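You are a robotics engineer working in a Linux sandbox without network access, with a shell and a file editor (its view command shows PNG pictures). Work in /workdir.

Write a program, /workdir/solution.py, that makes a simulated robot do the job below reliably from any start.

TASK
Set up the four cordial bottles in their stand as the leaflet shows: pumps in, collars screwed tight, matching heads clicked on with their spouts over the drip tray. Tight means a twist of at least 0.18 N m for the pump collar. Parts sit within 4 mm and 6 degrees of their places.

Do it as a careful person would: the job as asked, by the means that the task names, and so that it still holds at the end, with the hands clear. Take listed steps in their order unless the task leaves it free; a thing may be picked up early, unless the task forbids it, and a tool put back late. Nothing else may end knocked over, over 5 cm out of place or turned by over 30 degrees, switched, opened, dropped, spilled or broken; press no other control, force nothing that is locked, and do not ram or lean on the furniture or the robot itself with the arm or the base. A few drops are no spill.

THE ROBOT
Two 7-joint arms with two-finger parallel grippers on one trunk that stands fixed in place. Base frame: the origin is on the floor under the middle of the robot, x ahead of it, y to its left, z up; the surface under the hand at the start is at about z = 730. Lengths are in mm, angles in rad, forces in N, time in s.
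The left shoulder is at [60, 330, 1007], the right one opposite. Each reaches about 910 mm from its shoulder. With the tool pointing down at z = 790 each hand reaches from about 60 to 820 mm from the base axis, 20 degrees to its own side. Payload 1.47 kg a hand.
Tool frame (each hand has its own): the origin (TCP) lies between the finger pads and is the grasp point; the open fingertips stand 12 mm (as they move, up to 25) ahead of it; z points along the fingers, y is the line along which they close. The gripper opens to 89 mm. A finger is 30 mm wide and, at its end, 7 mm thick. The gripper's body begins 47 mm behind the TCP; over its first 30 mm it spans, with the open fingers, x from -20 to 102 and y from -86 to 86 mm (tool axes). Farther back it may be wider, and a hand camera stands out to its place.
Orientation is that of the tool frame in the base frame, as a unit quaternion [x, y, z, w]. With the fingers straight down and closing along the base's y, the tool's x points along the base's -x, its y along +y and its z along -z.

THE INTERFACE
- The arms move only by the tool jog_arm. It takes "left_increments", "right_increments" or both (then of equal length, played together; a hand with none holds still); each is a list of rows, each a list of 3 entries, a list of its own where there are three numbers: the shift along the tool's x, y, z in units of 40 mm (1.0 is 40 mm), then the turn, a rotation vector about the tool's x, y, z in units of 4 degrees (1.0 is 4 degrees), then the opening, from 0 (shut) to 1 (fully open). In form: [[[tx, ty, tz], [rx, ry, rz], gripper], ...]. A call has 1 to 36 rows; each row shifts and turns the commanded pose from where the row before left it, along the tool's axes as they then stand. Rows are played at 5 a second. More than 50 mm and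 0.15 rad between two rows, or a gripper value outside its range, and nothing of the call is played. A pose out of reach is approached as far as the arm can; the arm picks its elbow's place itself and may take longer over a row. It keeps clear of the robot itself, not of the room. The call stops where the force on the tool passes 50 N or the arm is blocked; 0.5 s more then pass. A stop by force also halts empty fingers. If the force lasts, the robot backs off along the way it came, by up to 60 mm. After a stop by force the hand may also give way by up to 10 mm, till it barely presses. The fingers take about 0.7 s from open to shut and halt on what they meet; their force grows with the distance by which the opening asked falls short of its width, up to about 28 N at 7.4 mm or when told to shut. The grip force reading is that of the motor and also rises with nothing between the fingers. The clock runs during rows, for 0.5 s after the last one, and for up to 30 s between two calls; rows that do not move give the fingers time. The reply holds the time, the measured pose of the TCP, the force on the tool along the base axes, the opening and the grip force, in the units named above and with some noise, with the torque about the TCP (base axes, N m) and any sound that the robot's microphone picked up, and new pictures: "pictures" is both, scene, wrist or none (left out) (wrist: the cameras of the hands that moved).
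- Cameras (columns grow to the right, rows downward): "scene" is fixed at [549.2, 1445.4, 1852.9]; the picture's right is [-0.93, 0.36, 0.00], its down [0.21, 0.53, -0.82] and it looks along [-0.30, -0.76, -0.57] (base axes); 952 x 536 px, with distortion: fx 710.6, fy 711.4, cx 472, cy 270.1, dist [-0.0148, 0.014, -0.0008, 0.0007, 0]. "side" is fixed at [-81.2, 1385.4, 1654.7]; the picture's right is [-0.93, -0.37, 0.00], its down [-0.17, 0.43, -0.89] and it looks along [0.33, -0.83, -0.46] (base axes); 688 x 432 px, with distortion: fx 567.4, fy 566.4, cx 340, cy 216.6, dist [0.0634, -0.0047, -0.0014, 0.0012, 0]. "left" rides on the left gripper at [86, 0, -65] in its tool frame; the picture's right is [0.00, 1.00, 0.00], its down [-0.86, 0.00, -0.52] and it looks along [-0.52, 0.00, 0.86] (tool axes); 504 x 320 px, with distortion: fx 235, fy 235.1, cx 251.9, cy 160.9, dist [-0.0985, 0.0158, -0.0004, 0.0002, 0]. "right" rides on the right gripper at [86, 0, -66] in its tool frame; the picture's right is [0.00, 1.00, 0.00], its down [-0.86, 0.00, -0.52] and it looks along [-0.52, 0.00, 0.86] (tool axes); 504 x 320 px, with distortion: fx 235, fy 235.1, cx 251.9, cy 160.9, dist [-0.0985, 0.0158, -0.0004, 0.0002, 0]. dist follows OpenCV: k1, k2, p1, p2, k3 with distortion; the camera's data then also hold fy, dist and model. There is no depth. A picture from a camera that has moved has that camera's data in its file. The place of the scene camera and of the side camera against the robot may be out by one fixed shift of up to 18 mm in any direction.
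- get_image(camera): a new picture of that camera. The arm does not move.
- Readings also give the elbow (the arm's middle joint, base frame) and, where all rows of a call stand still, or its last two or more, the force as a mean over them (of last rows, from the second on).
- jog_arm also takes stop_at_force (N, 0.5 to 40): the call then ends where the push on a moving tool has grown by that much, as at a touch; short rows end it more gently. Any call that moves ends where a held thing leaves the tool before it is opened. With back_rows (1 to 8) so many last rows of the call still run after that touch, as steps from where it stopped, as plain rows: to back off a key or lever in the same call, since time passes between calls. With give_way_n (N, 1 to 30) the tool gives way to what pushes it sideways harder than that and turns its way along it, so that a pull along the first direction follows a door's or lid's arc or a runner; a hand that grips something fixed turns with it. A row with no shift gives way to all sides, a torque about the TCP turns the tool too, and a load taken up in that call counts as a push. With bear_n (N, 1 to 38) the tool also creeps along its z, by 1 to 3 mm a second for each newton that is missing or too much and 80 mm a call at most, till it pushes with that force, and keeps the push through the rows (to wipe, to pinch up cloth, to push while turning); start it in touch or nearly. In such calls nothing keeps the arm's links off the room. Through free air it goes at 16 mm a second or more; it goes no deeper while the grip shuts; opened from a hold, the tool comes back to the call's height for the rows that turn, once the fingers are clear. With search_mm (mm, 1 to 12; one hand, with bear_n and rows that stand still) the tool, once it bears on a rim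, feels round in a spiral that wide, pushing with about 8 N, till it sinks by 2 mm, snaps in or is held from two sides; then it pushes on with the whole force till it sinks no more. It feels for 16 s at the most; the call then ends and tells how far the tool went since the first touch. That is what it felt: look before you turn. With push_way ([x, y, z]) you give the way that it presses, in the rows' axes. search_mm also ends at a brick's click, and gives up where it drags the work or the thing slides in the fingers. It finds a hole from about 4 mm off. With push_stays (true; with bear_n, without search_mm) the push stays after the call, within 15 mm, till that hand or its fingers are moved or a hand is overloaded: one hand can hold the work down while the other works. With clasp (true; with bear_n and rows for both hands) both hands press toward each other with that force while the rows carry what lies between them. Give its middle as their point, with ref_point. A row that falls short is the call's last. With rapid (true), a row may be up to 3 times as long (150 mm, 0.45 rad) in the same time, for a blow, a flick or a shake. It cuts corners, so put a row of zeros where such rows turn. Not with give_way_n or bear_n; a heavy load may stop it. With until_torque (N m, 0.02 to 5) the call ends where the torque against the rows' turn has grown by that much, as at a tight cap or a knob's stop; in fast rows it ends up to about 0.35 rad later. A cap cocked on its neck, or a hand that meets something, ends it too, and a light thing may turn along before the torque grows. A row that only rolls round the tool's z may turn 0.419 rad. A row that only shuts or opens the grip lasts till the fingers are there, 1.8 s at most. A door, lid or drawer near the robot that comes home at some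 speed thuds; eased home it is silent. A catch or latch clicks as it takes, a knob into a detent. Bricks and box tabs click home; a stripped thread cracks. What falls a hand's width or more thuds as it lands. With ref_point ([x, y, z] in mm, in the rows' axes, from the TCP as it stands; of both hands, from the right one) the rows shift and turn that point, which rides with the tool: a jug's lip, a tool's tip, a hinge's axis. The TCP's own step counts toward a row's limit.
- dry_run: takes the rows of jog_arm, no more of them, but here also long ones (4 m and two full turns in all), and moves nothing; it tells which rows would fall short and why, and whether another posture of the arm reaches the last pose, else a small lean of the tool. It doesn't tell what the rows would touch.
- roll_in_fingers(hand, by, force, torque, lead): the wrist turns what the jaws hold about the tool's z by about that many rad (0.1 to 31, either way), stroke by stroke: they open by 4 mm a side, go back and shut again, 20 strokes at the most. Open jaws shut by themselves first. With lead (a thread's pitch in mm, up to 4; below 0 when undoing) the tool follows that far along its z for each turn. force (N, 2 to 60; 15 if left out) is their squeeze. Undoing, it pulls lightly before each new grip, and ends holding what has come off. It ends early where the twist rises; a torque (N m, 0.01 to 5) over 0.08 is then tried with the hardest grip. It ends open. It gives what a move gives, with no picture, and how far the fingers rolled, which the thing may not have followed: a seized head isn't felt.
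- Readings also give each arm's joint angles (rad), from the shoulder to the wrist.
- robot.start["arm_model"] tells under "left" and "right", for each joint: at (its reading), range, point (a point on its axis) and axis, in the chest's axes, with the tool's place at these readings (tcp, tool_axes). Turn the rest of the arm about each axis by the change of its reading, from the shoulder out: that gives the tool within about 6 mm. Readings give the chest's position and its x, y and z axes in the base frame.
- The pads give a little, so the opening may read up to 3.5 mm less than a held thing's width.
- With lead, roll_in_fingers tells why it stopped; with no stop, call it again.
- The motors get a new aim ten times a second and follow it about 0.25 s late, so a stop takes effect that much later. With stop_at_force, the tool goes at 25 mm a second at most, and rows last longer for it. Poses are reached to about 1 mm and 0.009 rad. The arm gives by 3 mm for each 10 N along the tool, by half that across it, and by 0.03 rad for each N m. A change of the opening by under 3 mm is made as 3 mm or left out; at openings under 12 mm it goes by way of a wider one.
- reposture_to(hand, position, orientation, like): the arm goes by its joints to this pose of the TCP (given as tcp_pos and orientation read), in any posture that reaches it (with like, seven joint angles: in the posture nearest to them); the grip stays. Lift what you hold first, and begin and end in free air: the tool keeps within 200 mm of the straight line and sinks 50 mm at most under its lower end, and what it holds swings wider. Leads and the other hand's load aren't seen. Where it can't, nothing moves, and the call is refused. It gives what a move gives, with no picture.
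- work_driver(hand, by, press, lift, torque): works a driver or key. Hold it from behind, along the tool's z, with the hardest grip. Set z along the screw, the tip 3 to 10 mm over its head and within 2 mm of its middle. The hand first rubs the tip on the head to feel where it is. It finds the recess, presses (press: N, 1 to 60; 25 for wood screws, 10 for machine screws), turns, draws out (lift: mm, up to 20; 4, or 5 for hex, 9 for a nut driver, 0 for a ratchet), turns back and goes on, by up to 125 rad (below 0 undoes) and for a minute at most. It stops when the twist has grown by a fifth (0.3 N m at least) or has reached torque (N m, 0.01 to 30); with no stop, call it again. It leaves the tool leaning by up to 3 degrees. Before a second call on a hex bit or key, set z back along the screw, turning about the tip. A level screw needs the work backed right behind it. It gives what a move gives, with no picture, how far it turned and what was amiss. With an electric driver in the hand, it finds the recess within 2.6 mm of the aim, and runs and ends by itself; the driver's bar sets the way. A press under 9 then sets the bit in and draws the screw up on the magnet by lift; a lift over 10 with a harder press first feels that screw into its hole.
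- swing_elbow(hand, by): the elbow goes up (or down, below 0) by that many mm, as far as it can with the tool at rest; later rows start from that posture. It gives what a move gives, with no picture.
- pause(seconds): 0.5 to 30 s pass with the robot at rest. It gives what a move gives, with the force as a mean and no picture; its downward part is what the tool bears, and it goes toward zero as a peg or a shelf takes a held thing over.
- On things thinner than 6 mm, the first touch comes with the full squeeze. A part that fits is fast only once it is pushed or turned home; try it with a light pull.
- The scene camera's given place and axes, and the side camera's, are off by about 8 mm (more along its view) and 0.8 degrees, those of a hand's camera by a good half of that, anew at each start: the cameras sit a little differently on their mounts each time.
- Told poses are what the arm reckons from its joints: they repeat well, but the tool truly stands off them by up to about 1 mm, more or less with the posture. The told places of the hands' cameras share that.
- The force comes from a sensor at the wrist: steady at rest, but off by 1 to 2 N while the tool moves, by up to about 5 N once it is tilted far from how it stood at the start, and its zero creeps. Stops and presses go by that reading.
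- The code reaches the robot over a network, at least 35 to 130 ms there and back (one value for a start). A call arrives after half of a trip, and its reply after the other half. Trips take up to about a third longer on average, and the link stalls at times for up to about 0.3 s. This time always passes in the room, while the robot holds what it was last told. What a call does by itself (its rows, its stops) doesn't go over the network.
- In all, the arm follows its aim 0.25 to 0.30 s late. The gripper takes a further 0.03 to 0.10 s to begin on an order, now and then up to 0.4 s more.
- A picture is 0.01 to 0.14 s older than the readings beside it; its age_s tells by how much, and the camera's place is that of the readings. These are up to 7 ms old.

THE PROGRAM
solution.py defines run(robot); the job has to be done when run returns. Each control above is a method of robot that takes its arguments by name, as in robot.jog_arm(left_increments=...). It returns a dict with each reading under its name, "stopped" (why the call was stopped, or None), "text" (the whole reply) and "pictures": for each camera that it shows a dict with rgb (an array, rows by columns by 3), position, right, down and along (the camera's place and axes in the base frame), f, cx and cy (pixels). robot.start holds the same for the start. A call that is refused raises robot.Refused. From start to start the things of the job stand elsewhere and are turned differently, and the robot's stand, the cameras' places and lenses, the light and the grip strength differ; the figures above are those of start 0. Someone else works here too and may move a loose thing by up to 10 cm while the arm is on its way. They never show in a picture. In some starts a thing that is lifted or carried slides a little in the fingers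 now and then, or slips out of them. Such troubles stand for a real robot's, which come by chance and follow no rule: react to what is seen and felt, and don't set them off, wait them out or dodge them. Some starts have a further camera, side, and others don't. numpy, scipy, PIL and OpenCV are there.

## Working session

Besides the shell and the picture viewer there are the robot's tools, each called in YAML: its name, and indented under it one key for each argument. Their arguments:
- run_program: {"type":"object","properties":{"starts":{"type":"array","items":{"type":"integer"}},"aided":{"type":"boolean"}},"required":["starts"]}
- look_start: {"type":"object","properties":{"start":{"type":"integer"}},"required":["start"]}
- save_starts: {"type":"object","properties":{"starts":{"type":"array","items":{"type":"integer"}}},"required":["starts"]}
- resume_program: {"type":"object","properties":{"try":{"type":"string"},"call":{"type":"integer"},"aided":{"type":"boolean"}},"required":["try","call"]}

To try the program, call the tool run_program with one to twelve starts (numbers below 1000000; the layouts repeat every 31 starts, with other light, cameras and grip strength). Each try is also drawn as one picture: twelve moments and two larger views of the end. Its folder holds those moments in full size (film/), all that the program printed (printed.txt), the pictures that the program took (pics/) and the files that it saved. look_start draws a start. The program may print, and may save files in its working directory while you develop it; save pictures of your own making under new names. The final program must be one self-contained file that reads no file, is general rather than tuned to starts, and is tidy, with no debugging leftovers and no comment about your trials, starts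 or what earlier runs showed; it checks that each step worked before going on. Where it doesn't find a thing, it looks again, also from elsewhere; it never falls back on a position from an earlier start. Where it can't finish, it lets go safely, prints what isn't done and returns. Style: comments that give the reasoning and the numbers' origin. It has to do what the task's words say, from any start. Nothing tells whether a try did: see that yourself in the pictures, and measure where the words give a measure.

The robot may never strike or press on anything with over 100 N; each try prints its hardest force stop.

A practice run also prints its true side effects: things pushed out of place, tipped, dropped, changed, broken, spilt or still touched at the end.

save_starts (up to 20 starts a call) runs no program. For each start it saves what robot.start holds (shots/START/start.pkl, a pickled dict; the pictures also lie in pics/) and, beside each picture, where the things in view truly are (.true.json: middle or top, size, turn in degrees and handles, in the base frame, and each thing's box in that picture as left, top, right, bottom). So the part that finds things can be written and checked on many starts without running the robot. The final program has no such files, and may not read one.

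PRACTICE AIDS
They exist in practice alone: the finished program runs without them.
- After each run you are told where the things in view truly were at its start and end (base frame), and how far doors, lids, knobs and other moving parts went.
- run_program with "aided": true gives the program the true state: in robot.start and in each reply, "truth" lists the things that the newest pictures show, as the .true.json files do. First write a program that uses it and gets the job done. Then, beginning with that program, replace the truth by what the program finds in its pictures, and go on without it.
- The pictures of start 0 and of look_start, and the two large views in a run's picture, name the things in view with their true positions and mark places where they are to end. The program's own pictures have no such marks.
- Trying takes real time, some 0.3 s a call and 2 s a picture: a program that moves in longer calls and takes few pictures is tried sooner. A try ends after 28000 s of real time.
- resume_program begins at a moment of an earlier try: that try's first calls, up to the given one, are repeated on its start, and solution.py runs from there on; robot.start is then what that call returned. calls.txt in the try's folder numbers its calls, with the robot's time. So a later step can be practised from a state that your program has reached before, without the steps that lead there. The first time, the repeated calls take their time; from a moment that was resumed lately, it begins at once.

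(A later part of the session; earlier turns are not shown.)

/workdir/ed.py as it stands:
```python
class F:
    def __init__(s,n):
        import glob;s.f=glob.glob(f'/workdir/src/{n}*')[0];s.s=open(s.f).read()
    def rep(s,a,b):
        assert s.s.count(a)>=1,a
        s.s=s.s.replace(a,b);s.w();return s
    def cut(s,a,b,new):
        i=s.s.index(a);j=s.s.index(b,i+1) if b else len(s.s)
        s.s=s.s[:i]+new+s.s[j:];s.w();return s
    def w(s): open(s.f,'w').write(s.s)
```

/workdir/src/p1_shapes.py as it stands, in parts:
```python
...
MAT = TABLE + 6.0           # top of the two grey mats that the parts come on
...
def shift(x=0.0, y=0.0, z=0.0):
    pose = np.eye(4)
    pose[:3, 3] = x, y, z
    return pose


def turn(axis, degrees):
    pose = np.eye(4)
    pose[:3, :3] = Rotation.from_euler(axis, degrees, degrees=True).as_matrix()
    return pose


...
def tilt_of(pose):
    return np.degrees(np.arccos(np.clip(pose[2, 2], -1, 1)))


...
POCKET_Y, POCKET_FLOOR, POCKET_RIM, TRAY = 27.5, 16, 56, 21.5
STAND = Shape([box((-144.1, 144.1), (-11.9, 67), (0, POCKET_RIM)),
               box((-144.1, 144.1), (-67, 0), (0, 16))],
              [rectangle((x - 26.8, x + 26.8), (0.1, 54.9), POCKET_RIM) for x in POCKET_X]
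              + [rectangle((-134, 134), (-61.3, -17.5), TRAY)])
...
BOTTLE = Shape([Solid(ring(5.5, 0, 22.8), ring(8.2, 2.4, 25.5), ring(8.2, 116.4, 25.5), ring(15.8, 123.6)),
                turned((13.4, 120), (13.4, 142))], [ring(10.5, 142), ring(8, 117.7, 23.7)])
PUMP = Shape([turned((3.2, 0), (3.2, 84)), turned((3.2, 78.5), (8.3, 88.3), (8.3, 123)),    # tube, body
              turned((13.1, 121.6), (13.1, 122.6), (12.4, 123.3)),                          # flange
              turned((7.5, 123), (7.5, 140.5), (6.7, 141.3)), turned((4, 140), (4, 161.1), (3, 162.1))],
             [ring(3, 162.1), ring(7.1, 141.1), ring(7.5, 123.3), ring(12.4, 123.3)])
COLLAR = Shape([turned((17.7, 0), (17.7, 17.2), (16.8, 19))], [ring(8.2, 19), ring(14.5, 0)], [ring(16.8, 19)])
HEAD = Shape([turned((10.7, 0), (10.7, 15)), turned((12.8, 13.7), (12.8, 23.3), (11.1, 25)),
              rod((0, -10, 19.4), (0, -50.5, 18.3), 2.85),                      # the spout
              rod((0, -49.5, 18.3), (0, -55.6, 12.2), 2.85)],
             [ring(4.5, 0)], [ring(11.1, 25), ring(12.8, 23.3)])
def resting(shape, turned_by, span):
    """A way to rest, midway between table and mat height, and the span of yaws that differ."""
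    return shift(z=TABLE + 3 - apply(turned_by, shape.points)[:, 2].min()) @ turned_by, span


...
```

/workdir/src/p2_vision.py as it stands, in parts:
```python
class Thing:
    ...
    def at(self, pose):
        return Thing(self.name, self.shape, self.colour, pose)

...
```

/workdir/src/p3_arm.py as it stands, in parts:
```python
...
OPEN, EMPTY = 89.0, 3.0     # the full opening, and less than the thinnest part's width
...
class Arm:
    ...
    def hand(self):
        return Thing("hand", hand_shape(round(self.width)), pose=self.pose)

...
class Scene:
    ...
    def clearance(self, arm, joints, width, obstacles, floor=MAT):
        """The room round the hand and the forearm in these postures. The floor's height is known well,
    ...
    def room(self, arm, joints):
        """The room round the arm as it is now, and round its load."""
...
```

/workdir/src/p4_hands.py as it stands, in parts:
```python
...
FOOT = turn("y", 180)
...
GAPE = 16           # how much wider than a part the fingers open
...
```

```bash
cd /workdir && kill -- -$(cat /tmp/bash_jobs.1000/89041eda570a/pid); for f in n f; do cut -d' ' -f1 v/$f.txt | sort | uniq -c; done; grep FAIL v/n.txt | cut -c1-150; cp v/f.txt v/f0.txt; cp v/n.txt v/n0.txt; python3 - <<'EOF'
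from ed import F
F('p1').rep('resting(PUMP, turn("x", 85.3), 360)','resting(PUMP, turn("y", 85.3), 360)')
F('p4').cut('''BANDS = {BOTTLE:''','''         STAND: [(shift(y=POCKET_Y)''','''BANDS = {BOTTLE: [(shift(), 52, 85, 114, [0]), (shift(), 52, 62, 91, [0]), (FOOT, 52, -55, -26, [0])],
         PUMP: [(shift(), 15, 127, 142, [0]), (FOOT, 16.6, -116, -106, [0]), (FOOT, 6.4, -72, -68, [0])],
         COLLAR: [(shift(), 35.6, 5, 19, [0]), (FOOT, 35.6, -8, 0, [0])],
         HEAD: [(shift(), 25.6, 11, 25, range(10, 360, 20)), (FOOT, 21.5, -7, 0, range(0, 360, 15))],
''').rep('''        for spin, lean, back in itertools.product(spins, (0, -15, 15, -30, 30, -45, -60, -75, -90),
                                                  (0,) if by_foot else (0, 3, 6)):
''','''        leans, backs = (range(-90, 91, 15), [0]) if by_foot else (range(-90, 31, 15), [0, 3, 6])
        for spin, lean, back in itertools.product(spins, leans, backs):
''').rep('''        room = np.full(len(options), 12.0)
        for level in range(5):
            if len(usable):
                room[usable] = np.minimum(
                    room[usable], self.clearance(arm, joints[usable, level], min(grasp.width + GAPE, OPEN), obstacles))
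''','''        room, opening = np.full(len(options), 12.0), min(grasp.width + GAPE, OPEN)
        floor = min(part.at(pose).lowest, MAT) if tilt_of(pose) > 60 else MAT      # a fallen part leaves no choice
        for level in range(5):
            if len(usable):
                room[usable] = np.minimum(
                    room[usable], self.clearance(arm, joints[usable, level], opening, obstacles, floor))
''')
F('p3').rep("def clearance(self, arm, joints, width, obstacles):","def clearance(self, arm, joints, width, obstacles, floor=MAT):").rep("4 * (hand[..., 2].min(1) - MAT - 2)","4 * (hand[..., 2].min(1) - floor - 2)").rep('''The mats' height is known well,
        so the fingertips''','''The floor's height is known well,
        so the fingertips''')
EOF
L=$(grep FAIL v/f0.txt | awk '{print $4}'); A=$(echo $L | tr ' ' '\n' | awk 'NR%2==0'); B=$(echo $L | tr ' ' '\n' | awk 'NR%2==1'); (timeout 560 python3 t44.py f l $A > v/n.txt 2>&1 &  timeout 560 python3 t44.py f l $B > v/f.txt 2>&1; wait); cat v/n.txt v/f.txt | sort -k1,1 -k4n | sed 's/MISHAP no hand can get at the [a-z ]*\b/NO /g' | cut -c1-170
```

```text
      3 FAIL
    266 ok
     44 FAIL
    151 ok
FAIL 7s n 30 L3 collar (528.4 -183.2 730.0 y0.0 t0.0) rack [-147. -171.] stand [169. -81.] | MISHAP no hand can get at the collar MISHAP no hand can g
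FAIL 25s n 92 L13 collar (637.2 -267.0 736.0 y-93.0 t0.0) rack [87. 37.] stand [398. 142.] | C:r34 MISHAP the right arm has no free way C:r37 MISHAP t
FAIL 15s n 209 L21 collar (696.6 -114.5 730.0 y-0.0 t0.0) rack [-164.  -53.] stand [169.  69.] | slide R:r0 MISHAP no hand can get at the collar MISHA
FAIL 26s f 4 L22 green head (561.2 -86.4 746.8 y4.8 t82.1) rack [-119. -147.] stand [ 54. 225.] | NO NO NO 
FAIL 12s f 6 L13 collar (619.0 -101.2 753.6 y118.8 t90.0) rack [-87.  14.] stand [223. 126.] | slide R:r0 NO NO NO 
FAIL 12s f 7 L29 collar (685.4 -198.4 753.6 y91.8 t90.0) rack [-41. -14.] stand [288.  65.] | rH:l0 set_down slide R:r0 NO NO NO 
FAIL 7s f 19 L18 pump (387.5 -328.3 739.2 y-25.9 t85.3) rack [  58. -117.] stand [392. -63.] | NO NO NO 
FAIL 32s f 21 L9 green head (558.5 -217.2 746.8 y36.0 t82.1) rack [-37. -35.] stand [272.  28.] | slide R:r0 NO NO NO 
FAIL 6s f 22 L23 pump (787.0 -126.5 733.2 y-141.3 t85.3) rack [-3. 74.] stand [318. 141.] | NO NO NO 
FAIL 33s f 46 L15 teal head (634.3 -117.4 746.8 y-124.8 t82.1) rack [-73. -46.] stand [-124.  189.] | slide R:r0 NO NO NO 
FAIL 9s f 48 L4 pump (647.6 -53.8 733.2 y32.7 t85.3) rack [-173.   25.] stand [153. 110.] | slide R:r0 NO NO NO 
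FAIL 9s f 60 L5 pump (761.3 -48.5 739.2 y-115.5 t85.3) rack [-64.  26.] stand [242. 111.] | slide R:r0 NO NO NO 
FAIL 33s f 93 L29 yellow head (728.0 -31.8 730.0 y53.9 t0.0) rack [-185.   46.] stand [143. 123.] | slide R:r0 NO NO NO 
FAIL 8s f 129 L17 pump (672.1 -60.4 739.2 y-32.5 t85.3) rack [-106.  -13.] stand [-38. 235.] | NO NO NO 
FAIL 12s f 143 L28 pump (586.3 -232.2 739.2 y-96.6 t85.3) rack [-18.  28.] stand [  55. -348.] | gH:l6 set_down C:l3 set_down slide R:r0 NO NO NO 
FAIL 9s f 145 L16 collar (571.4 -206.9 753.6 y-82.6 t90.0) rack [-64.  23.] stand [251. 141.] | slide R:r0 NO NO NO 
FAIL 9s f 151 L22 pump (622.2 -87.0 733.2 y12.4 t85.3) rack [-160.    0.] stand [-99. 211.] | C:r5 set_down slide R:r0 NO NO NO 
FAIL 28s f 153 L21 red head (743.1 -104.0 755.0 y151.3 t180.0) rack [-155.  -17.] stand [176. 105.] | slide R:r0 NO NO NO 
FAIL 9s f 155 L3 pump (647.7 -402.4 739.2 y76.0 t85.3) rack [ -6. -33.] stand [301.  67.] | C:r3 set_down slide R:r0 NO NO NO 
FAIL 9s f 168 L12 pump (544.0 -342.8 739.2 y77.9 t85.3) rack [34. 11.] stand [-180.  361.] | slide R:l0 NO NO NO 
FAIL 5s f 171 L24 red bottle (388.2 198.5 755.5 y-143.9 t90.0) rack [-536. -204.] stand [  73. -211.] | NO NO NO 
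FAIL 9s f 177 L21 pump (756.1 -341.4 733.2 y7.4 t85.3) rack [53. 86.] stand [378. 219.] | C:l4 set_down slide R:r0 NO NO NO 
ok 10s f 2 L25 pump (688.7 -206.5 733.2 y67.6 t85.3) rack [-98.  69.] stand [203. 149.] | P:r26
ok 20s f 9 L13 red head (580.0 58.1 740.8 y60.6 t82.1) rack [-218.   -4.] stand [ 92. 112.] | rH:l64
ok 23s f 10 L24 yellow head (447.2 -98.6 740.8 y-155.8 t82.1) rack [-207. -104.] stand [  2. 125.] | yH:r139 hand_over yH:l9 JOG out of reach (462.4 -7.6 1082.4 y-90.0 t4
ok 11s f 18 L27 pump (641.0 -18.3 733.2 y-128.0 t85.3) rack [-198.   41.] stand [116. 112.] | P:r90 hand_over P:l0
ok 6s f 24 L11 pump (688.8 119.7 733.2 y-103.6 t85.3) rack [-221.   70.] stand [ 89. 158.] | P:r43
ok 5s f 33 L27 pump (514.5 -168.2 733.2 y5.6 t85.3) rack [-120.   45.] stand [194. 116.] | P:r27
ok 14s f 35 L3 pump (773.4 -252.6 739.2 y163.2 t85.3) rack [-101.   -4.] stand [204.  90.] | C:r3 set_down slide R:r0 P:r30
ok 7s f 38 L7 pump (509.3 94.3 733.2 y-59.4 t85.3) rack [-208. -139.] stand [ 13. 186.] | P:r27
ok 7s f 53 L23 red bottle (779.9 196.0 755.5 y-83.2 t90.0) rack [-368.   59.] stand [-47. 152.] | rB:l90 hand_over rB:r0
ok 5s f 58 L15 pump (481.3 -87.4 739.2 y162.0 t85.3) rack [-123. -250.] stand [ 86. 183.] | P:r24
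ok 9s f 61 L13 pump (529.8 -241.0 739.2 y-0.7 t85.3) rack [62. 11.] stand [372. 117.] | P:r27 MISHAP the right arm has no free way MISHAP the right arm has no free way JO
ok 18s f 71 L29 pump (771.0 -113.3 739.2 y-171.7 t85.3) rack [-105.   -9.] stand [224.  70.] | P:r25 MISHAP the right arm has no free way
ok 21s f 76 L17 yellow head (466.7 -212.3 740.8 y168.0 t82.1) rack [   4. -264.] stand [233. 199.] | yH:r84 set_down yH:r1
ok 8s f 78 L22 pump (622.1 -38.2 733.2 y155.7 t85.3) rack [-225. -152.] stand [ 40. 120.] | P:l90 hand_over P:r0
ok 5s f 83 L23 pump (630.9 -174.1 739.2 y176.4 t85.3) rack [ -11. -100.] stand [298. -32.] | P:r24
ok 11s f 91 L22 pump (692.6 -200.8 739.2 y68.9 t85.3) rack [-105.   21.] stand [-109.  269.] | P:r42 MISHAP the right arm has no free way MISHAP the right arm has no free
ok 7s f 94 L1 teal bottle (569.7 272.4 755.5 y94.4 t90.0) rack [-608.  -60.] stand [-16. 337.] | tB:r81 hand_over tB:l0
ok 18s f 118 L12 red head (518.5 -77.2 740.8 y-151.4 t82.1) rack [-178.  -34.] stand [-102.  159.] | rH:r65
ok 18s f 147 L1 red head (556.7 -174.7 740.8 y93.2 t82.1) rack [-166. -120.] stand [  47. -104.] | rH:r126 hand_over rH:l9
ok 9s f 157 L1 pump (570.8 -288.2 739.2 y74.4 t85.3) rack [-120. -108.] stand [  72. -145.] | P:r96 hand_over P:l0
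ok 27s f 158 L12 red head (468.2 -77.5 740.8 y102.9 t82.1) rack [-148.  -57.] stand [-84. 192.] | rH:l125 hand_over rH:r9
ok 12s f 165 L18 pump (602.1 -19.0 733.2 y-72.3 t85.3) rack [-216.   38.] stand [128. 109.] | P:r88 hand_over P:l1 JOG out of reach (369.3 101.4 1069.3 y90.0 t60.0)
ok 6s f 185 L8 yellow bottle (301.8 255.5 755.5 y65.5 t90.0) rack [-456. -234.] stand [-122. -158.] | yB:r84 hand_over yB:l0
ok 7s f 189 L12 pump (313.6 -83.3 733.2 y20.0 t85.3) rack [-174. -160.] stand [ 22. 182.] | P:l27
ok 17s f 191 L3 teal head (628.5 -310.2 746.8 y97.3 t82.1) rack [-13. -46.] stand [294.  53.] | tH:r126 hand_over tH:l9 JOG out of reach (462.4 -7.6 1082.4 y90.0 t45.0)bash: kill: (-13057) - No such process
```

```bash
cd /workdir && cat src/p1_shapes.py && cat src/p3_arm.py
```

```text
"""Set up four cordial bottles in their stand: bottles, pumps, collars, heads.

Every thing has a measured model made of convex solids. The same models are
fitted to the edges in the hand cameras' pictures and are used to keep the hands
clear of their surroundings. Lengths are in mm; poses are 4 x 4 matrices.
"""
import collections
import functools
import heapq
import itertools

import cv2
import numpy as np
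from scipy.spatial import ConvexHull
from scipy.spatial.transform import Rotation

TABLE = 730.0               # given
MAT = TABLE + 6.0           # top of the two grey mats that the parts come on
UP = np.array([0.0, 0.0, 1.0])


# ---------------------------------------------------------------- poses

def shift(x=0.0, y=0.0, z=0.0):
    pose = np.eye(4)
    pose[:3, 3] = x, y, z
    return pose


def turn(axis, degrees):
    pose = np.eye(4)
    pose[:3, :3] = Rotation.from_euler(axis, degrees, degrees=True).as_matrix()
    return pose


def from_step(step):
    """The pose for six numbers: a shift and a rotation vector."""
    pose = shift(*step[:3])
    pose[:3, :3] = cv2.Rodrigues(np.asarray(step[3:], float))[0]
    return pose


def to_step(pose):
    return np.r_[pose[:3, 3], Rotation.from_matrix(pose[:3, :3]).as_rotvec()]


def inv(pose):
    return np.linalg.inv(pose)


def apply(pose, points):
    """Points carried by one pose, or by each of a stack of poses."""
    return points @ np.swapaxes(pose[..., :3, :3], -1, -2) + pose[..., None, :3, 3]


def norm(vectors):
    return np.linalg.norm(vectors, axis=-1)


def yaw_of(pose):
    return np.degrees(np.arctan2(pose[1, 0], pose[0, 0]))


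def tilt_of(pose):
    return np.degrees(np.arccos(np.clip(pose[2, 2], -1, 1)))


def raised(pose, height, way=UP):
    return shift(*(height * way)) @ pose


def wrap(degrees, period=360.0):
    return (degrees + period / 2) % period - period / 2


DOWN = turn("y", 180)       # fingers down, the camera on the robot's side


# ---------------------------------------------------------------- shapes

class Solid:
    """A convex piece: its corner points and the planes that bound it."""

    def __init__(self, *points):
        self.points = np.vstack(points).astype(float)
        self.planes = np.unique(ConvexHull(self.points).equations.round(3), axis=0)


def ring(radius, z, half=0.0):
    """A circle, or a square of that half width whose corners have the radius."""
    angle = (np.arange(32) + 0.5) * np.pi / 16
    way = np.c_[np.cos(angle), np.sin(angle)]
    return np.c_[radius * way + max(half - radius, 0) * np.sign(way), np.full(32, z)]


def turned(*profile):
    return Solid(*(ring(radius, z) for radius, z in profile))


def box(xs, ys, zs):
    return Solid(list(itertools.product(xs, ys, zs)))


def rectangle(xs, ys, z):
    return np.array([(xs[i], ys[j], z) for i, j in ((0, 0), (1, 0), (1, 1), (0, 1))], float)


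def disc(centre, axis, radius):
    across = np.linalg.svd([axis])[2][1:]
    return centre + ring(radius, 0)[::2, :2] @ across


def rod(start, end, radius):
    axis = np.subtract(end, start)
    return Solid(disc(start, axis, radius), disc(end, axis, radius))


class Shape:
    """Solids, closed lines for the sharp edges that show inside their outline, and
    finer lines that only show in the hand."""

    def __init__(self, solids, lines=(), fine=()):
        self.solids, self.lines, self.fine = solids, lines, fine
        self.points = np.vstack([solid.points for solid in solids])
        self.low, self.high = self.points.min(0), self.points.max(0)

    def skin(self):
        """Points about 9 mm apart on the surface, the corners among them."""
        points = [self.points]
        for solid in self.solids:
            for corners in solid.points[ConvexHull(solid.points).simplices]:
                n = int(norm(corners - np.roll(corners, 1, 0)).max() / 5) + 1
                shares = [(i, j, n - i - j) for i in range(n + 1) for j in range(n + 1 - i)]
                points.append(np.array(shares) @ corners / n)
        points = np.vstack(points)
        return np.vstack([points[np.unique(np.round(points / 9), axis=0, return_index=True)[1]],
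                          self.points[np.unique(np.round(self.points / 4), axis=0, return_index=True)[1]]])

    def gap(self, points):
        """How far points are outside the shape at least; below zero inside it."""
        return np.min([(s.planes[:, :3] @ points.T + s.planes[:, 3:]).max(0) for s in self.solids], 0)

    def nearness(self, eye, points, grow):
        """For rays from the eye, the distance to the point over the distance at which
        they meet the grown shape: above 1 it hides the point, at 0 it is missed."""
        rays, nearest = np.float32(points - eye).T, np.zeros(len(points))
        for solid in self.solids:
            outside = solid.planes[:, :3] @ eye + solid.planes[:, 3] - grow + 1e-5
            cuts = np.float32(solid.planes[:, :3] / -outside[:, None]) @ rays
            enter = cuts[outside > 0].min(0, initial=np.inf)
            leave = cuts[outside < 0].max(0, initial=0)
            nearest = np.maximum(nearest, np.where(enter > leave, enter, 0))
        return nearest


# The sizes below were measured in close, calibrated pictures of each thing.
# Each has its origin under the middle of its foot and z along its axis.
POCKET_X = (-105, -35, 35, 105)     # left to right, seen from the drip tray (-y)
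POCKET_Y, POCKET_FLOOR, POCKET_RIM, TRAY = 27.5, 16, 56, 21.5
STAND = Shape([box((-144.1, 144.1), (-11.9, 67), (0, POCKET_RIM)),
               box((-144.1, 144.1), (-67, 0), (0, 16))],
              [rectangle((x - 26.8, x + 26.8), (0.1, 54.9), POCKET_RIM) for x in POCKET_X]
              + [rectangle((-134, 134), (-61.3, -17.5), TRAY)])
SLOT_X = (-93, -31, 31, 93)         # where the rack holds the pumps, 8 above its foot
RACK = Shape([box((-130, 130), (-15, 15), (108, 130)),
              box((-130, -122), (-15, 15), (0, 109)), box((122, 130), (-15, 15), (0, 109))],
             [rectangle((-130, 130), (-15, 15), 130)])
LEAFLET_LEAN = shift(z=4) @ turn("x", -32)
LEAFLET = Shape([Solid(apply(LEAFLET_LEAN, box(     # many points, as some may be behind a camera
    np.linspace(-213, 213, 9), (0, 4), np.linspace(0, 310, 8)).points))])
BOTTLE = Shape([Solid(ring(5.5, 0, 22.8), ring(8.2, 2.4, 25.5), ring(8.2, 116.4, 25.5), ring(15.8, 123.6)),
                turned((13.4, 120), (13.4, 142))], [ring(10.5, 142), ring(8, 117.7, 23.7)])
PUMP = Shape([turned((3.2, 0), (3.2, 84)), turned((3.2, 78.5), (8.3, 88.3), (8.3, 123)),    # tube, body
              turned((13.1, 121.6), (13.1, 122.6), (12.4, 123.3)),                          # flange
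              turned((7.5, 123), (7.5, 140.5), (6.7, 141.3)), turned((4, 140), (4, 161.1), (3, 162.1))],
             [ring(3, 162.1), ring(7.1, 141.1), ring(7.5, 123.3), ring(12.4, 123.3)])
COLLAR = Shape([turned((17.7, 0), (17.7, 17.2), (16.8, 19))], [ring(8.2, 19), ring(14.5, 0)], [ring(16.8, 19)])
HEAD = Shape([turned((10.7, 0), (10.7, 15)), turned((12.8, 13.7), (12.8, 23.3), (11.1, 25)),
              rod((0, -10, 19.4), (0, -50.5, 18.3), 2.85),                      # the spout
              rod((0, -49.5, 18.3), (0, -55.6, 12.2), 2.85)],
             [ring(4.5, 0)], [ring(11.1, 25), ring(12.8, 23.3)])


def resting(shape, turned_by, span):
    """A way to rest, midway between table and mat height, and the span of yaws that differ."""
    return shift(z=TABLE + 3 - apply(turned_by, shape.points)[:, 2].min()) @ turned_by, span


RESTS = {
    STAND: [(shift(z=TABLE), 360)], LEAFLET: [(shift(z=TABLE), 360)], RACK: [(shift(z=MAT), 180)],
    BOTTLE: [resting(BOTTLE, shift(), 90), resting(BOTTLE, turn("x", 90), 360)],
    PUMP: [(shift(z=MAT + 8), 1), resting(PUMP, turn("y", 85.3), 360)],     # in the rack, or lying
    COLLAR: [resting(COLLAR, turn("y", a), span) for a, span in ((0, 1), (180, 0), (90, 360))],
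    HEAD: [resting(HEAD, turn("yx", a), 360) for a in ((0, 0), (180, 0), (82, 10), (-82, 10))]}


def tip_of(width):
    """The fingertips' z: they swing on 55 mm links and stand at 12 when open."""
    return np.sqrt(55.0 ** 2 - (width / 2 - 9) ** 2) - 30.04


def finger_solids(width):
    """For each finger the pad, the plate behind it, the rib on that and the inner link."""
    y, tip, solids = width / 2, tip_of(width), []
    pad = ring(3, 0)[:, :2]
    pad += np.sign(pad) * (11.6, 15.8) + (0, tip - 20.2)
    for side in (-1, 1):
        solids += [Solid(*(np.insert(pad, 1, side * (y + depth), 1) for depth in (0.1, 3))),
                   box((-15.8, 15.8), (side * (y + 1.9), side * (y + 7.05)), (tip - 39.3, tip - 2.5)),
                   box((-8, 8), (side * (y + 3), side * (y + 13.8)), (tip - 45, tip - 11.8)),
                   link(side, 13.1, (y + 11, tip - 46), (20, -76))]
    return solids


def link(side, half, *pivots):
    return Solid(*(disc((x, side * y, z), (1, 0, 0), 6.1) for x in (-half, half) for y, z in pivots))


@functools.lru_cache(None)
def hand_shape(width):
    """The whole hand at an opening in whole mm, in the tool frame."""
    swing = np.arcsin((width / 2 - 9) / 55) + 0.48
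    solids = finger_solids(width) + [
        link(side, 7, (width / 2 + 11, tip_of(width) - 46), (35, -91),
             (35 + 49 * np.sin(swing), -91 + 49 * np.cos(swing))) for side in (-1, 1)]
    body = Solid(*(rectangle((-x, x), (-y, y), z) for x, y, z in (
        (25, 35, -47), (14, 51, -47), (37, 22, -125), (22, 50, -125))), ring(41, -160))
    plug = box((-54, -30), (-16, 16), (-120, -82))
    camera = box((-12, 12), (-12, 12), (-12, 12)).points
    return Shape(solids + [body, plug, rod((30, 0, -122), (85, 0, -86), 6),
                           Solid(apply(shift(90, 0, -83) @ turn("y", -31), camera))])


# ---------------------------------------------------------------- the arms

OPEN, EMPTY = 89.0, 3.0     # the full opening, and less than the thinnest part's width
TOUCH = 6                   # N; the reading is off by up to 2 while the arm moves
STRIDE = 20                 # the longest row, which makes 100 mm a second


class Mishap(Exception):
    """A step did not go as expected. After a new look round it can be tried again."""


class Refusal(Mishap):
    """The robot would not make a move."""


class Arm:
    def __init__(self, robot, readings, side):
        self.robot, self.readings, self.side = robot, readings, side
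        model = robot.start["arm_model"][side]
        chest = shift(*readings["chest position"])
        chest[:3, :3] = np.transpose(readings["chest axes"])
        self.zero, self.limits = np.array(model["at"]), np.array(model["range"])
        self.pivots = apply(chest, np.array(model["point"]))
        self.axes = model["axis"] / norm(model["axis"])[:, None] @ chest[:3, :3].T
        self.tool = chest @ shift(*model["tcp"])
        self.tool[:3, :3] @= Rotation.from_matrix(np.transpose(model["tool_axes"])).as_matrix()
        self.opening = OPEN                 # as last asked for
        self.load = self.grasp = None       # the held thing, and how it was taken
        self.hold = None                    # its pose in the tool frame
        self.mount = self.gain = None       # the camera's pose there, and its white balance

    @property
    def pose(self):
        pose = shift(*self.read("tcp_pos"))
        pose[:3, :3] = Rotation.from_quat(self.read("orientation")).as_matrix()
        return pose

    @property
    def width(self):
        return float(self.read("gripper_width"))

    def read(self, name):
        return np.array(self.readings[f"{self.side}_{name}"])

    def call(self, control, **arguments):
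        try:
            reply = getattr(self.robot, control)(**arguments)
        except self.robot.Refused as refusal:
            raise Refusal(f"the {self.side} arm refused a move: {refusal}") from refusal
        self.readings.update(reply)
        if self.load and (self.width < EMPTY or "left the tool" in (reply["stopped"] or "")):
            lost, self.load.pose, self.load = self.load.name, None, None
            raise Mishap(f"the {lost} has slipped out of the fingers")
        if self.load:
            self.load.pose = self.pose @ self.hold
        return reply

    def play(self, poses, **options):
        """One row for the step from each of the poses to the next."""
        steps = [to_step(inv(a) @ b) for a, b in itertools.pairwise(poses)]
        rows = [[(step[:3] / 40).tolist(), (np.degrees(step[3:]) / 4).tolist(), self.opening / OPEN] for step in steps]
        return self.call("jog_arm", **{f"{self.side}_increments": rows}, **options)

    def jog(self, pose, pace=0.1, **options):
        """A straight line, turning by `pace` rad a row at most. It is reckoned from the measured
        pose, so a move that goes on the way the last one went also takes out the joints' slack."""
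        move = to_step(inv(self.pose) @ pose)
        count = int(max(norm(move[:3]) / STRIDE, norm(move[3:]) / pace)) + 1
        return self.play([from_step(share * move) for share in np.linspace(0, 1, count + 1)], **options)

    def carry(self, joints):
        """Go the way of a swing at a fraction of its speed, since a part that slips out keeps that speed."""
        def way(count):
            return self.forward(np.linspace(self.read("joint angles"), joints, count + 1))[0]

        paces = [to_step(inv(a @ point) @ b @ point).reshape(2, 3) / ((STRIDE,), (0.12,))
                 for a, b in itertools.pairwise(way(10)) for point in (self.hold, np.eye(4))]
        poses = way(int(10 * norm(paces).max()) + 1)
        for first in range(0, len(poses) - 1, 36):
            if reason := self.play(poses[first:first + 37])["stopped"]:
                raise Mishap(f"the {self.side} arm was stopped on its way: {reason}")

    def grip(self, opening):
        self.opening = min(float(opening), OPEN)
        self.jog(self.pose)

    def swing(self, pose, joints, splits=3):
        """Go by the joints. The robot refuses a swing that tips a load on the way;
        its two halves tip it less, and a short piece can be jogged."""
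        try:
            reply = self.call("reposture_to", hand=self.side, position=pose[:3, 3].tolist(),
                              orientation=Rotation.from_matrix(pose[:3, :3]).as_quat().tolist(),
                              like=joints.tolist()) if splits >= 0 else self.jog(pose)
        except Refusal:
            if splits < 0:
                raise
            middle = (self.read("joint angles") + joints) / 2
            self.swing(self.forward(middle[None])[0][0], middle, splits - 1)
            return self.swing(pose, joints, splits - 1)
        if reply["stopped"]:
            raise Mishap(f"the {self.side} arm was stopped on its way: {reply['stopped']}")

    def snapshot(self):
        """A picture, and the hand as it stood then."""
        return self.jog(self.pose, pictures="wrist")["pictures"][self.side], self.hand()

    def hand(self):
        return Thing("hand", hand_shape(round(self.width)), pose=self.pose)
< truncated lines 344-528 >
...           length = norm(np.diff(trail(a, b, 9), axis=0)).max(1).sum()
            gone = np.linspace(0, length, int(length / 12) + 3)
            needed = np.minimum(berth, np.minimum(spare[a] + 0.1 * gone, spare[b] + 0.1 * gone[::-1]))
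            return (self.room(arm, np.linspace(nodes[a], nodes[b], len(gone))) > needed).all()

        spare = np.r_[np.minimum(self.room(arm, nodes[:2]) - 3, 6), np.full(len(nodes), 7 if cramped else berth)]
        queue, closed = [(0.0, [0])], set()
        while queue:
            spent, path = heapq.heappop(queue)
            if path[-1] in closed or len(path) > 1 and not free(*path[-2:]):
                continue
            if path[-1] == 1:
                return list(nodes[path])
            closed.add(path[-1])
            for node in set(range(len(nodes))) - closed:
                heapq.heappush(queue, (spent + cost(path[-1], node), path + [node]))
        return []

    def travel(self, arm, target):
        """On a wide swing the robot may choose another posture than the one that was checked.
        So the swings are cut short, and the way is planned anew if that happens all the same."""
        for _ in range(4):
            path = self.route(arm, target, False) or self.route(arm, target, True)
            if not path:
                break
            steps = np.vstack([np.linspace(a, b, int(abs(a - b)[1:6].max() / 0.8) + 2)[1:]
                               for a, b in itertools.pairwise(path)])
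            for pose, joints in zip([*arm.forward(steps)[0][:-1], target], steps):
                if arm.load:
                    arm.carry(joints)       # the swing then only puts the elbow right
                arm.swing(pose, joints)
                if pose is target:
                    return
                if abs(arm.read("joint angles") - joints).max() > 0.5:
                    break
        arm.jog(raised(arm.pose, 30), stop_at_force=TOUCH)      # higher up it may find one next time
        raise Mishap(f"the {arm.side} arm has no free way")

    def park(self, arm):
        """Wait at the last lookout, on the arm's own side."""
        home = tool_at(*LOOKOUTS[arm.side][-1])
        if norm(arm.pose[:3, 3] - home[:3, 3]) > 10:
            self.travel(arm, home)

    # ---- looking

    def view(self, arm, pressed=False):
        """A new view. What the hand holds is checked in it, and then masked out."""
        picture, hand = arm.snapshot()
        view = View(picture, hand.pose @ arm.mount, [hand], arm.gain)
        if arm.load:
            self.check_hold(arm, view, pressed)
            view = View(picture, view.pose, [hand, arm.load], arm.gain)
        return view

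    def check_hold(self, arm, view, pressed):
        """Between flat pads a part mostly stays as it is. It may also slide, mostly down or out, and
        swivel, above all once `pressed` on something. The less likely the change, the clearer the
        picture has to be. Level edges count as much as upright ones, since only they show a slide."""
        part, (ahead, across, out) = arm.load, arm.pose[:3, :3].T
        frame, others = part.pose @ arm.grasp.frame, self.obstacles(arm)
        cases = [(doubt, (1, 0.2, 0, 0, 0, 0.02), pose)
                 for doubt, pose in zip((0, 0.05), (part.pose, *spun(part, [view], 40)))]
        slides = [(0, far * way) for far in np.arange(3, 8 + part.radius / 3, 2.5)
                  for way in [out] + [across[2] * across - UP] * int(out[2] > -0.99)]
        slides += [(0.006 * far, -far * out) for far in (3, 6, 9)]
        slides += [(0.01 * abs(far), far * ahead) for far in (3, -3, 6, -6)]
        cases += [(0.035 + doubt, (0.7, 0.2, 0.7, 0, 0, 0.02), shift(*by) @ part.pose) for doubt, by in slides]
        swivels = [(0.22, 0, angle) for angle in (-36, -24, -12, 12, 24, 36)]
        swivels += [(0.15, far, angle) for far in (0, -5) for angle in (0, -12, 12) if pressed]
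        cases += [(doubt, (2, 0.2, 2, 0, 0.1, 0.1), raised(frame, far, out) @ turn("y", angle) @ inv(arm.grasp.frame))
                  for doubt, far, angle in swivels]
        best, score = part, 0.24
        for doubt, sigma, pose in cases:
            guess = fitted(part.at(pose), [view], frame, sigma, others, 4 * max(sigma[0], 1))
            edges = Edges(guess, view, others, 2)
            if len(ways := edges.normals ** 2):
                if (merit := np.mean(edges.match(np.eye(4), 0.8)[1] @ ways / (ways.sum(0) + 10)) - doubt) > score:
                    best, score = guess, merit
        dev_hold(arm, view, part, best, others)  #DEV
        part.pose, arm.hold = best.pose, inv(arm.pose) @ best.pose

    def look_at(self, arm, point, like, apart, pressed):
        """A view of a point of the things `apart`, with the hand turned as nearly as it can be like
        the given pose. The stand may have been moved, so a small part stays above all that is in it."""
        turns = [shift(*-like[:3, 3]) @ like]
        turns += [tool_at(0, 0, 0, yaw, lean) for yaw in range(0, 360, 30) for lean in (0, -30)]
        options = list(itertools.product(turns, range(140, 400, 30)))
        poses = np.array([shift(*point) @ turned_by @ shift(*-(arm.mount @ (0, -0.2 * far, far, 1))[:3])
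                          for turned_by, far in options])
        joints, reached = arm.solve(poses)
        eyes = (poses @ arm.mount)[:, :3, 3]
        cost = np.array([far + 100 * norm(to_step(inv(like) @ turned_by)[3:]) for turned_by, far in options])
        cost += 300 * (self.hidden(point, eyes, self.known(arm.load, *apart)) | (eyes[:, 2] < point[2] + 100))
        load, below = apply(poses @ arm.hold, arm.load.shape.points), self.riders(self.stand) * (arm.load.shape is not BOTTLE)
        floor = max([TABLE + POCKET_RIM + 24] + [2 * thing.middle[2] - thing.lowest + 3 for thing in below])
        cost += np.where(load[..., 2].min(1) < floor, 350, 50 * self.peril(load))
        cost[~reached | (self.room(arm, joints) < 15)] = np.inf
        if cost.min() == np.inf:
            raise Mishap(f"the {arm.side} hand finds no place to look from")
        self.travel(arm, poses[cost.argmin()])
        return self.view(arm, pressed)

    def tour(self, arm):
        """Views from the arm's lookouts. The first tour also calibrates the camera,
        for which the fingers are shown at several openings."""
        shots, widths = [], []
        for lookout, opening in zip(LOOKOUTS[arm.side], (20, 50, OPEN, OPEN, OPEN)):
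            self.travel(arm, tool_at(*lookout))
            if not arm.load:
                arm.grip(opening)
            picture, hand = arm.snapshot()
            shots.append((picture, [hand, arm.load.at(arm.load.pose)] if arm.load else [hand]))
            widths.append(arm.width)

        def views():
            return [View(picture, near[0].pose @ arm.mount, near, arm.gain) for picture, near in shots]

        if arm.mount is None:
            camera = shift(*picture["position"])
            camera[:3, :3] = Rotation.from_matrix(
                np.transpose([picture[axis] for axis in ("right", "down", "along")])).as_matrix()
            arm.mount = inv(hand.pose) @ camera
            arm.gain = white_balance(views())
            arm.mount = calibrate([View(shot[0], arm.mount, [], arm.gain) for shot in shots], widths, arm.mount)
        return views()

    def look_further(self, views):
        """Views from four more places, chosen to show what the things have hidden of the table."""
        points = np.insert(GRID[15:160:6, 35:-40:6], 2, MAT + 10, -1).reshape(-1, 3)

        def shown(camera, points):      # in the picture, ahead of the fingers and not far off
            x, y, z = apply(inv(camera), points).T
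            return (abs(x) < 0.9 * z) & (-0.6 * z < y) & (y < 0) & (z < 520) \
                & ~self.hidden(camera[:3, 3], points, self.known())

        count, more = np.sum([shown(view.pose, points) for view in views], 0), []
        points, count = points[count < 2], count[count < 2]
        for arm in self.arms:
            poses = np.array([tool_at(x, arm.pivots[0, 1] + y, 1040, yaw, -10) for x in (380, 520, 660)
                              for y in (-200, 0, 200) for yaw in range(0, 360, 60)])
            joints, reached = arm.solve(poses)
            poses = poses[reached & (self.room(arm, joints) > 30)]
            shows = np.array([shown(pose @ arm.mount, points) for pose in poses])
            for _ in range(min(len(poses), 2)):
                best = np.argmax(shows @ 0.3 ** count * np.random.uniform(0.5, 1, len(poses)))  # anew each time
                count += shows[best]
                self.travel(arm, poses[best])
                more.append(self.view(arm))
            self.park(arm)
        return more

    def survey(self):
        """Look over the whole table, check each thing's place and search for the missing."""
        first = self.stand.pose is None
        self.park(self.arms[1])
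        tours = {arm: self.tour(arm) for arm in self.arms}
        views = sum(tours.values(), [])
        for things in [self.things[:2], self.things[:2], self.things] if first else []:
            self.take_stock(things, views)
            for arm, tour in tours.items() if self.known(self.leaflet) else ():
                arm.mount = true_up(tour, self.known(self.leaflet), arm.mount)
        self.take_stock(self.things, views)
        if len(self.known()) < len(self.things):
            views += self.look_further(views)
            self.take_stock(self.things, views, FAINT)      # a close look comes before any grasp
        return views

    def take_stock(self, things, views, least=SEEN):
        self.check_places(things, views)
        for thing in things:
            if thing.pose is None:
                self.find(thing, views, least)

    def check_places(self, things, views):
        for thing in things:
            loose = thing.base is not self.stand and not self.holder(thing)
            if thing.pose is not None and loose and not self.refit(thing, views, close=False):
                if len(RESTS[thing.shape]) > 1:
                    thing.pose = thing.base = None
                elif not self.find(thing, views) and thing is self.stand:
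                    raise Mishap("the stand is not to be seen")

    def appraise(self, thing, start, views, close):
        """Fit a thing and what sits on it, from the pose `start` on; gives (agreement, pose).
        Close views come from one side only, so they must be clear to change how a part lies."""
        riders = self.riders(thing)
        others = self.known(thing, *riders, *(arm.load for arm in self.arms))

        def group(pose):
            return [thing.at(pose)] + [rider.at(pose @ inv(thing.pose) @ rider.pose) for rider in riders]

        def slid(sigma, reach, pose=start):
            sights = [(view, group(pose)) for view in views]
            return fit(sights, shift(*thing.at(pose).middle), sigma, others, reach) @ pose

        def judged(measure, pose):
            moved = group(pose)
            return measure(moved, views, others + moved)

        if thing.base:      # it has a mm or two of play
            cases = [(doubt, slid((1.5, 1.5, 0, 0, 0, 0.03), 4, pose))
                     for doubt, pose in zip((0, 0.06), (start, *spun(thing, views)))]
        elif len(RESTS[thing.shape]) == 1:      # a wide search can slip along a thing whose ends don't show
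            cases = [(doubt, slid((10, 10, 0, 0, 0, 0.1), reach)) for doubt, reach in ((0, 2), (0.02, 8), (0.06, 20))]
        else:               # close up, glare can bleach out a colour; a collar's two ends look much the same
            cases = [(doubt, slid((15, 15, 0, 0, 0, 0.3), reach)) for doubt, reach in ((0, 8), (0.03, 2)) if close]
            settled = settle(thing.at(start), views, others)
            cases.append((0.1, settled.pose))
            if close and thing.shape is COLLAR:
                upset = thing.at(start @ shift(z=COLLAR.high[2]) @ turn("y", 180))
                cases.append((0.06, settle(upset, views, others).pose))
            if start is thing.pose and max(judged(matched, pose) for _, pose in cases) < 0.5:
                # A shadow may have drawn the fit aside, so it is also begun from all round.
                cases += [(0.14, settle(thing.at(shift(*aside) @ start), views, others, 8 if close else 2).pose)
                          for aside in ring(5, 0)[::5]]
            level, tipped = levelled(settled)
            if tipped > 1:
                cases += [(0.12, slid((15, 15, 0, 0, 0, 0.3), 8, raised(level.pose, z - level.lowest)))
                          for z in (TABLE, MAT)]
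            if thing.shape is COLLAR:       # a mat's edge tips it by 20 degrees at most
                cases = [(doubt + 0.12 * (levelled(thing.at(pose))[1] > 22), pose) for doubt, pose in cases]
        _, pose = max(cases, key=lambda case: len(cases) > 1 and judged(matched, case[1]) - case[0])
        if close: dev_fit("refit", thing, thing.at(pose), judged(agreement, pose), views, others)  #DEV
        return judged(agreement, pose), pose

    def refit(self, thing, views, close=True):
        """Correct a thing's pose, if the views bear out that it is about there."""
        score, pose = self.appraise(thing, thing.pose, views, close)
        if there := score > (THERE if close else SEEN):
            self.move(thing, pose)
        return there

    def find(self, thing, views, least=SEEN):
        """Search the rack, then the table and, for what may have fallen, the stand."""
        riders = self.riders(thing)
        others = self.known(thing, *riders)
        twins = [other.middle for other in others if other.shape is thing.shape]

        def best(found):
            return max(((score, pose) for score, pose in found
                        if all(norm(thing.at(pose).middle - twin) > 22 for twin in twins)),
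                       key=lambda item: item[0], default=(0, shift()))

        score, pose = best([])
        if thing.shape is PUMP and self.rack.pose is not None:
            slots = [thing.at(self.rack.pose @ shift(x, 0, 8)) for x in SLOT_X]
            if (found := best((agreement(slot, views, others), slot.pose) for slot in slots))[0] > SEEN:
                (score, pose), thing.base = found, self.rack
        wanted = 4 if thing.shape is COLLAR else 1
        doubt = 0.1 * (thing.shape is PUMP)     # a mat's edge can pass for a lying pump
        for lifts in ([0], [TRAY - 3, POCKET_RIM - 3]) if len(RESTS[thing.shape]) > 1 else ([0],):
            if score <= SEEN:
                starts = [start for lift in lifts for start in search(thing, riders, views, others, wanted, lift)]
                found = (self.appraise(thing, start, views, False) for start in starts)
                score, pose = best([(score, pose)] + [(merit - doubt, place) for merit, place in found])
        if score > least:
            self.move(thing, pose)
        return score > least
```

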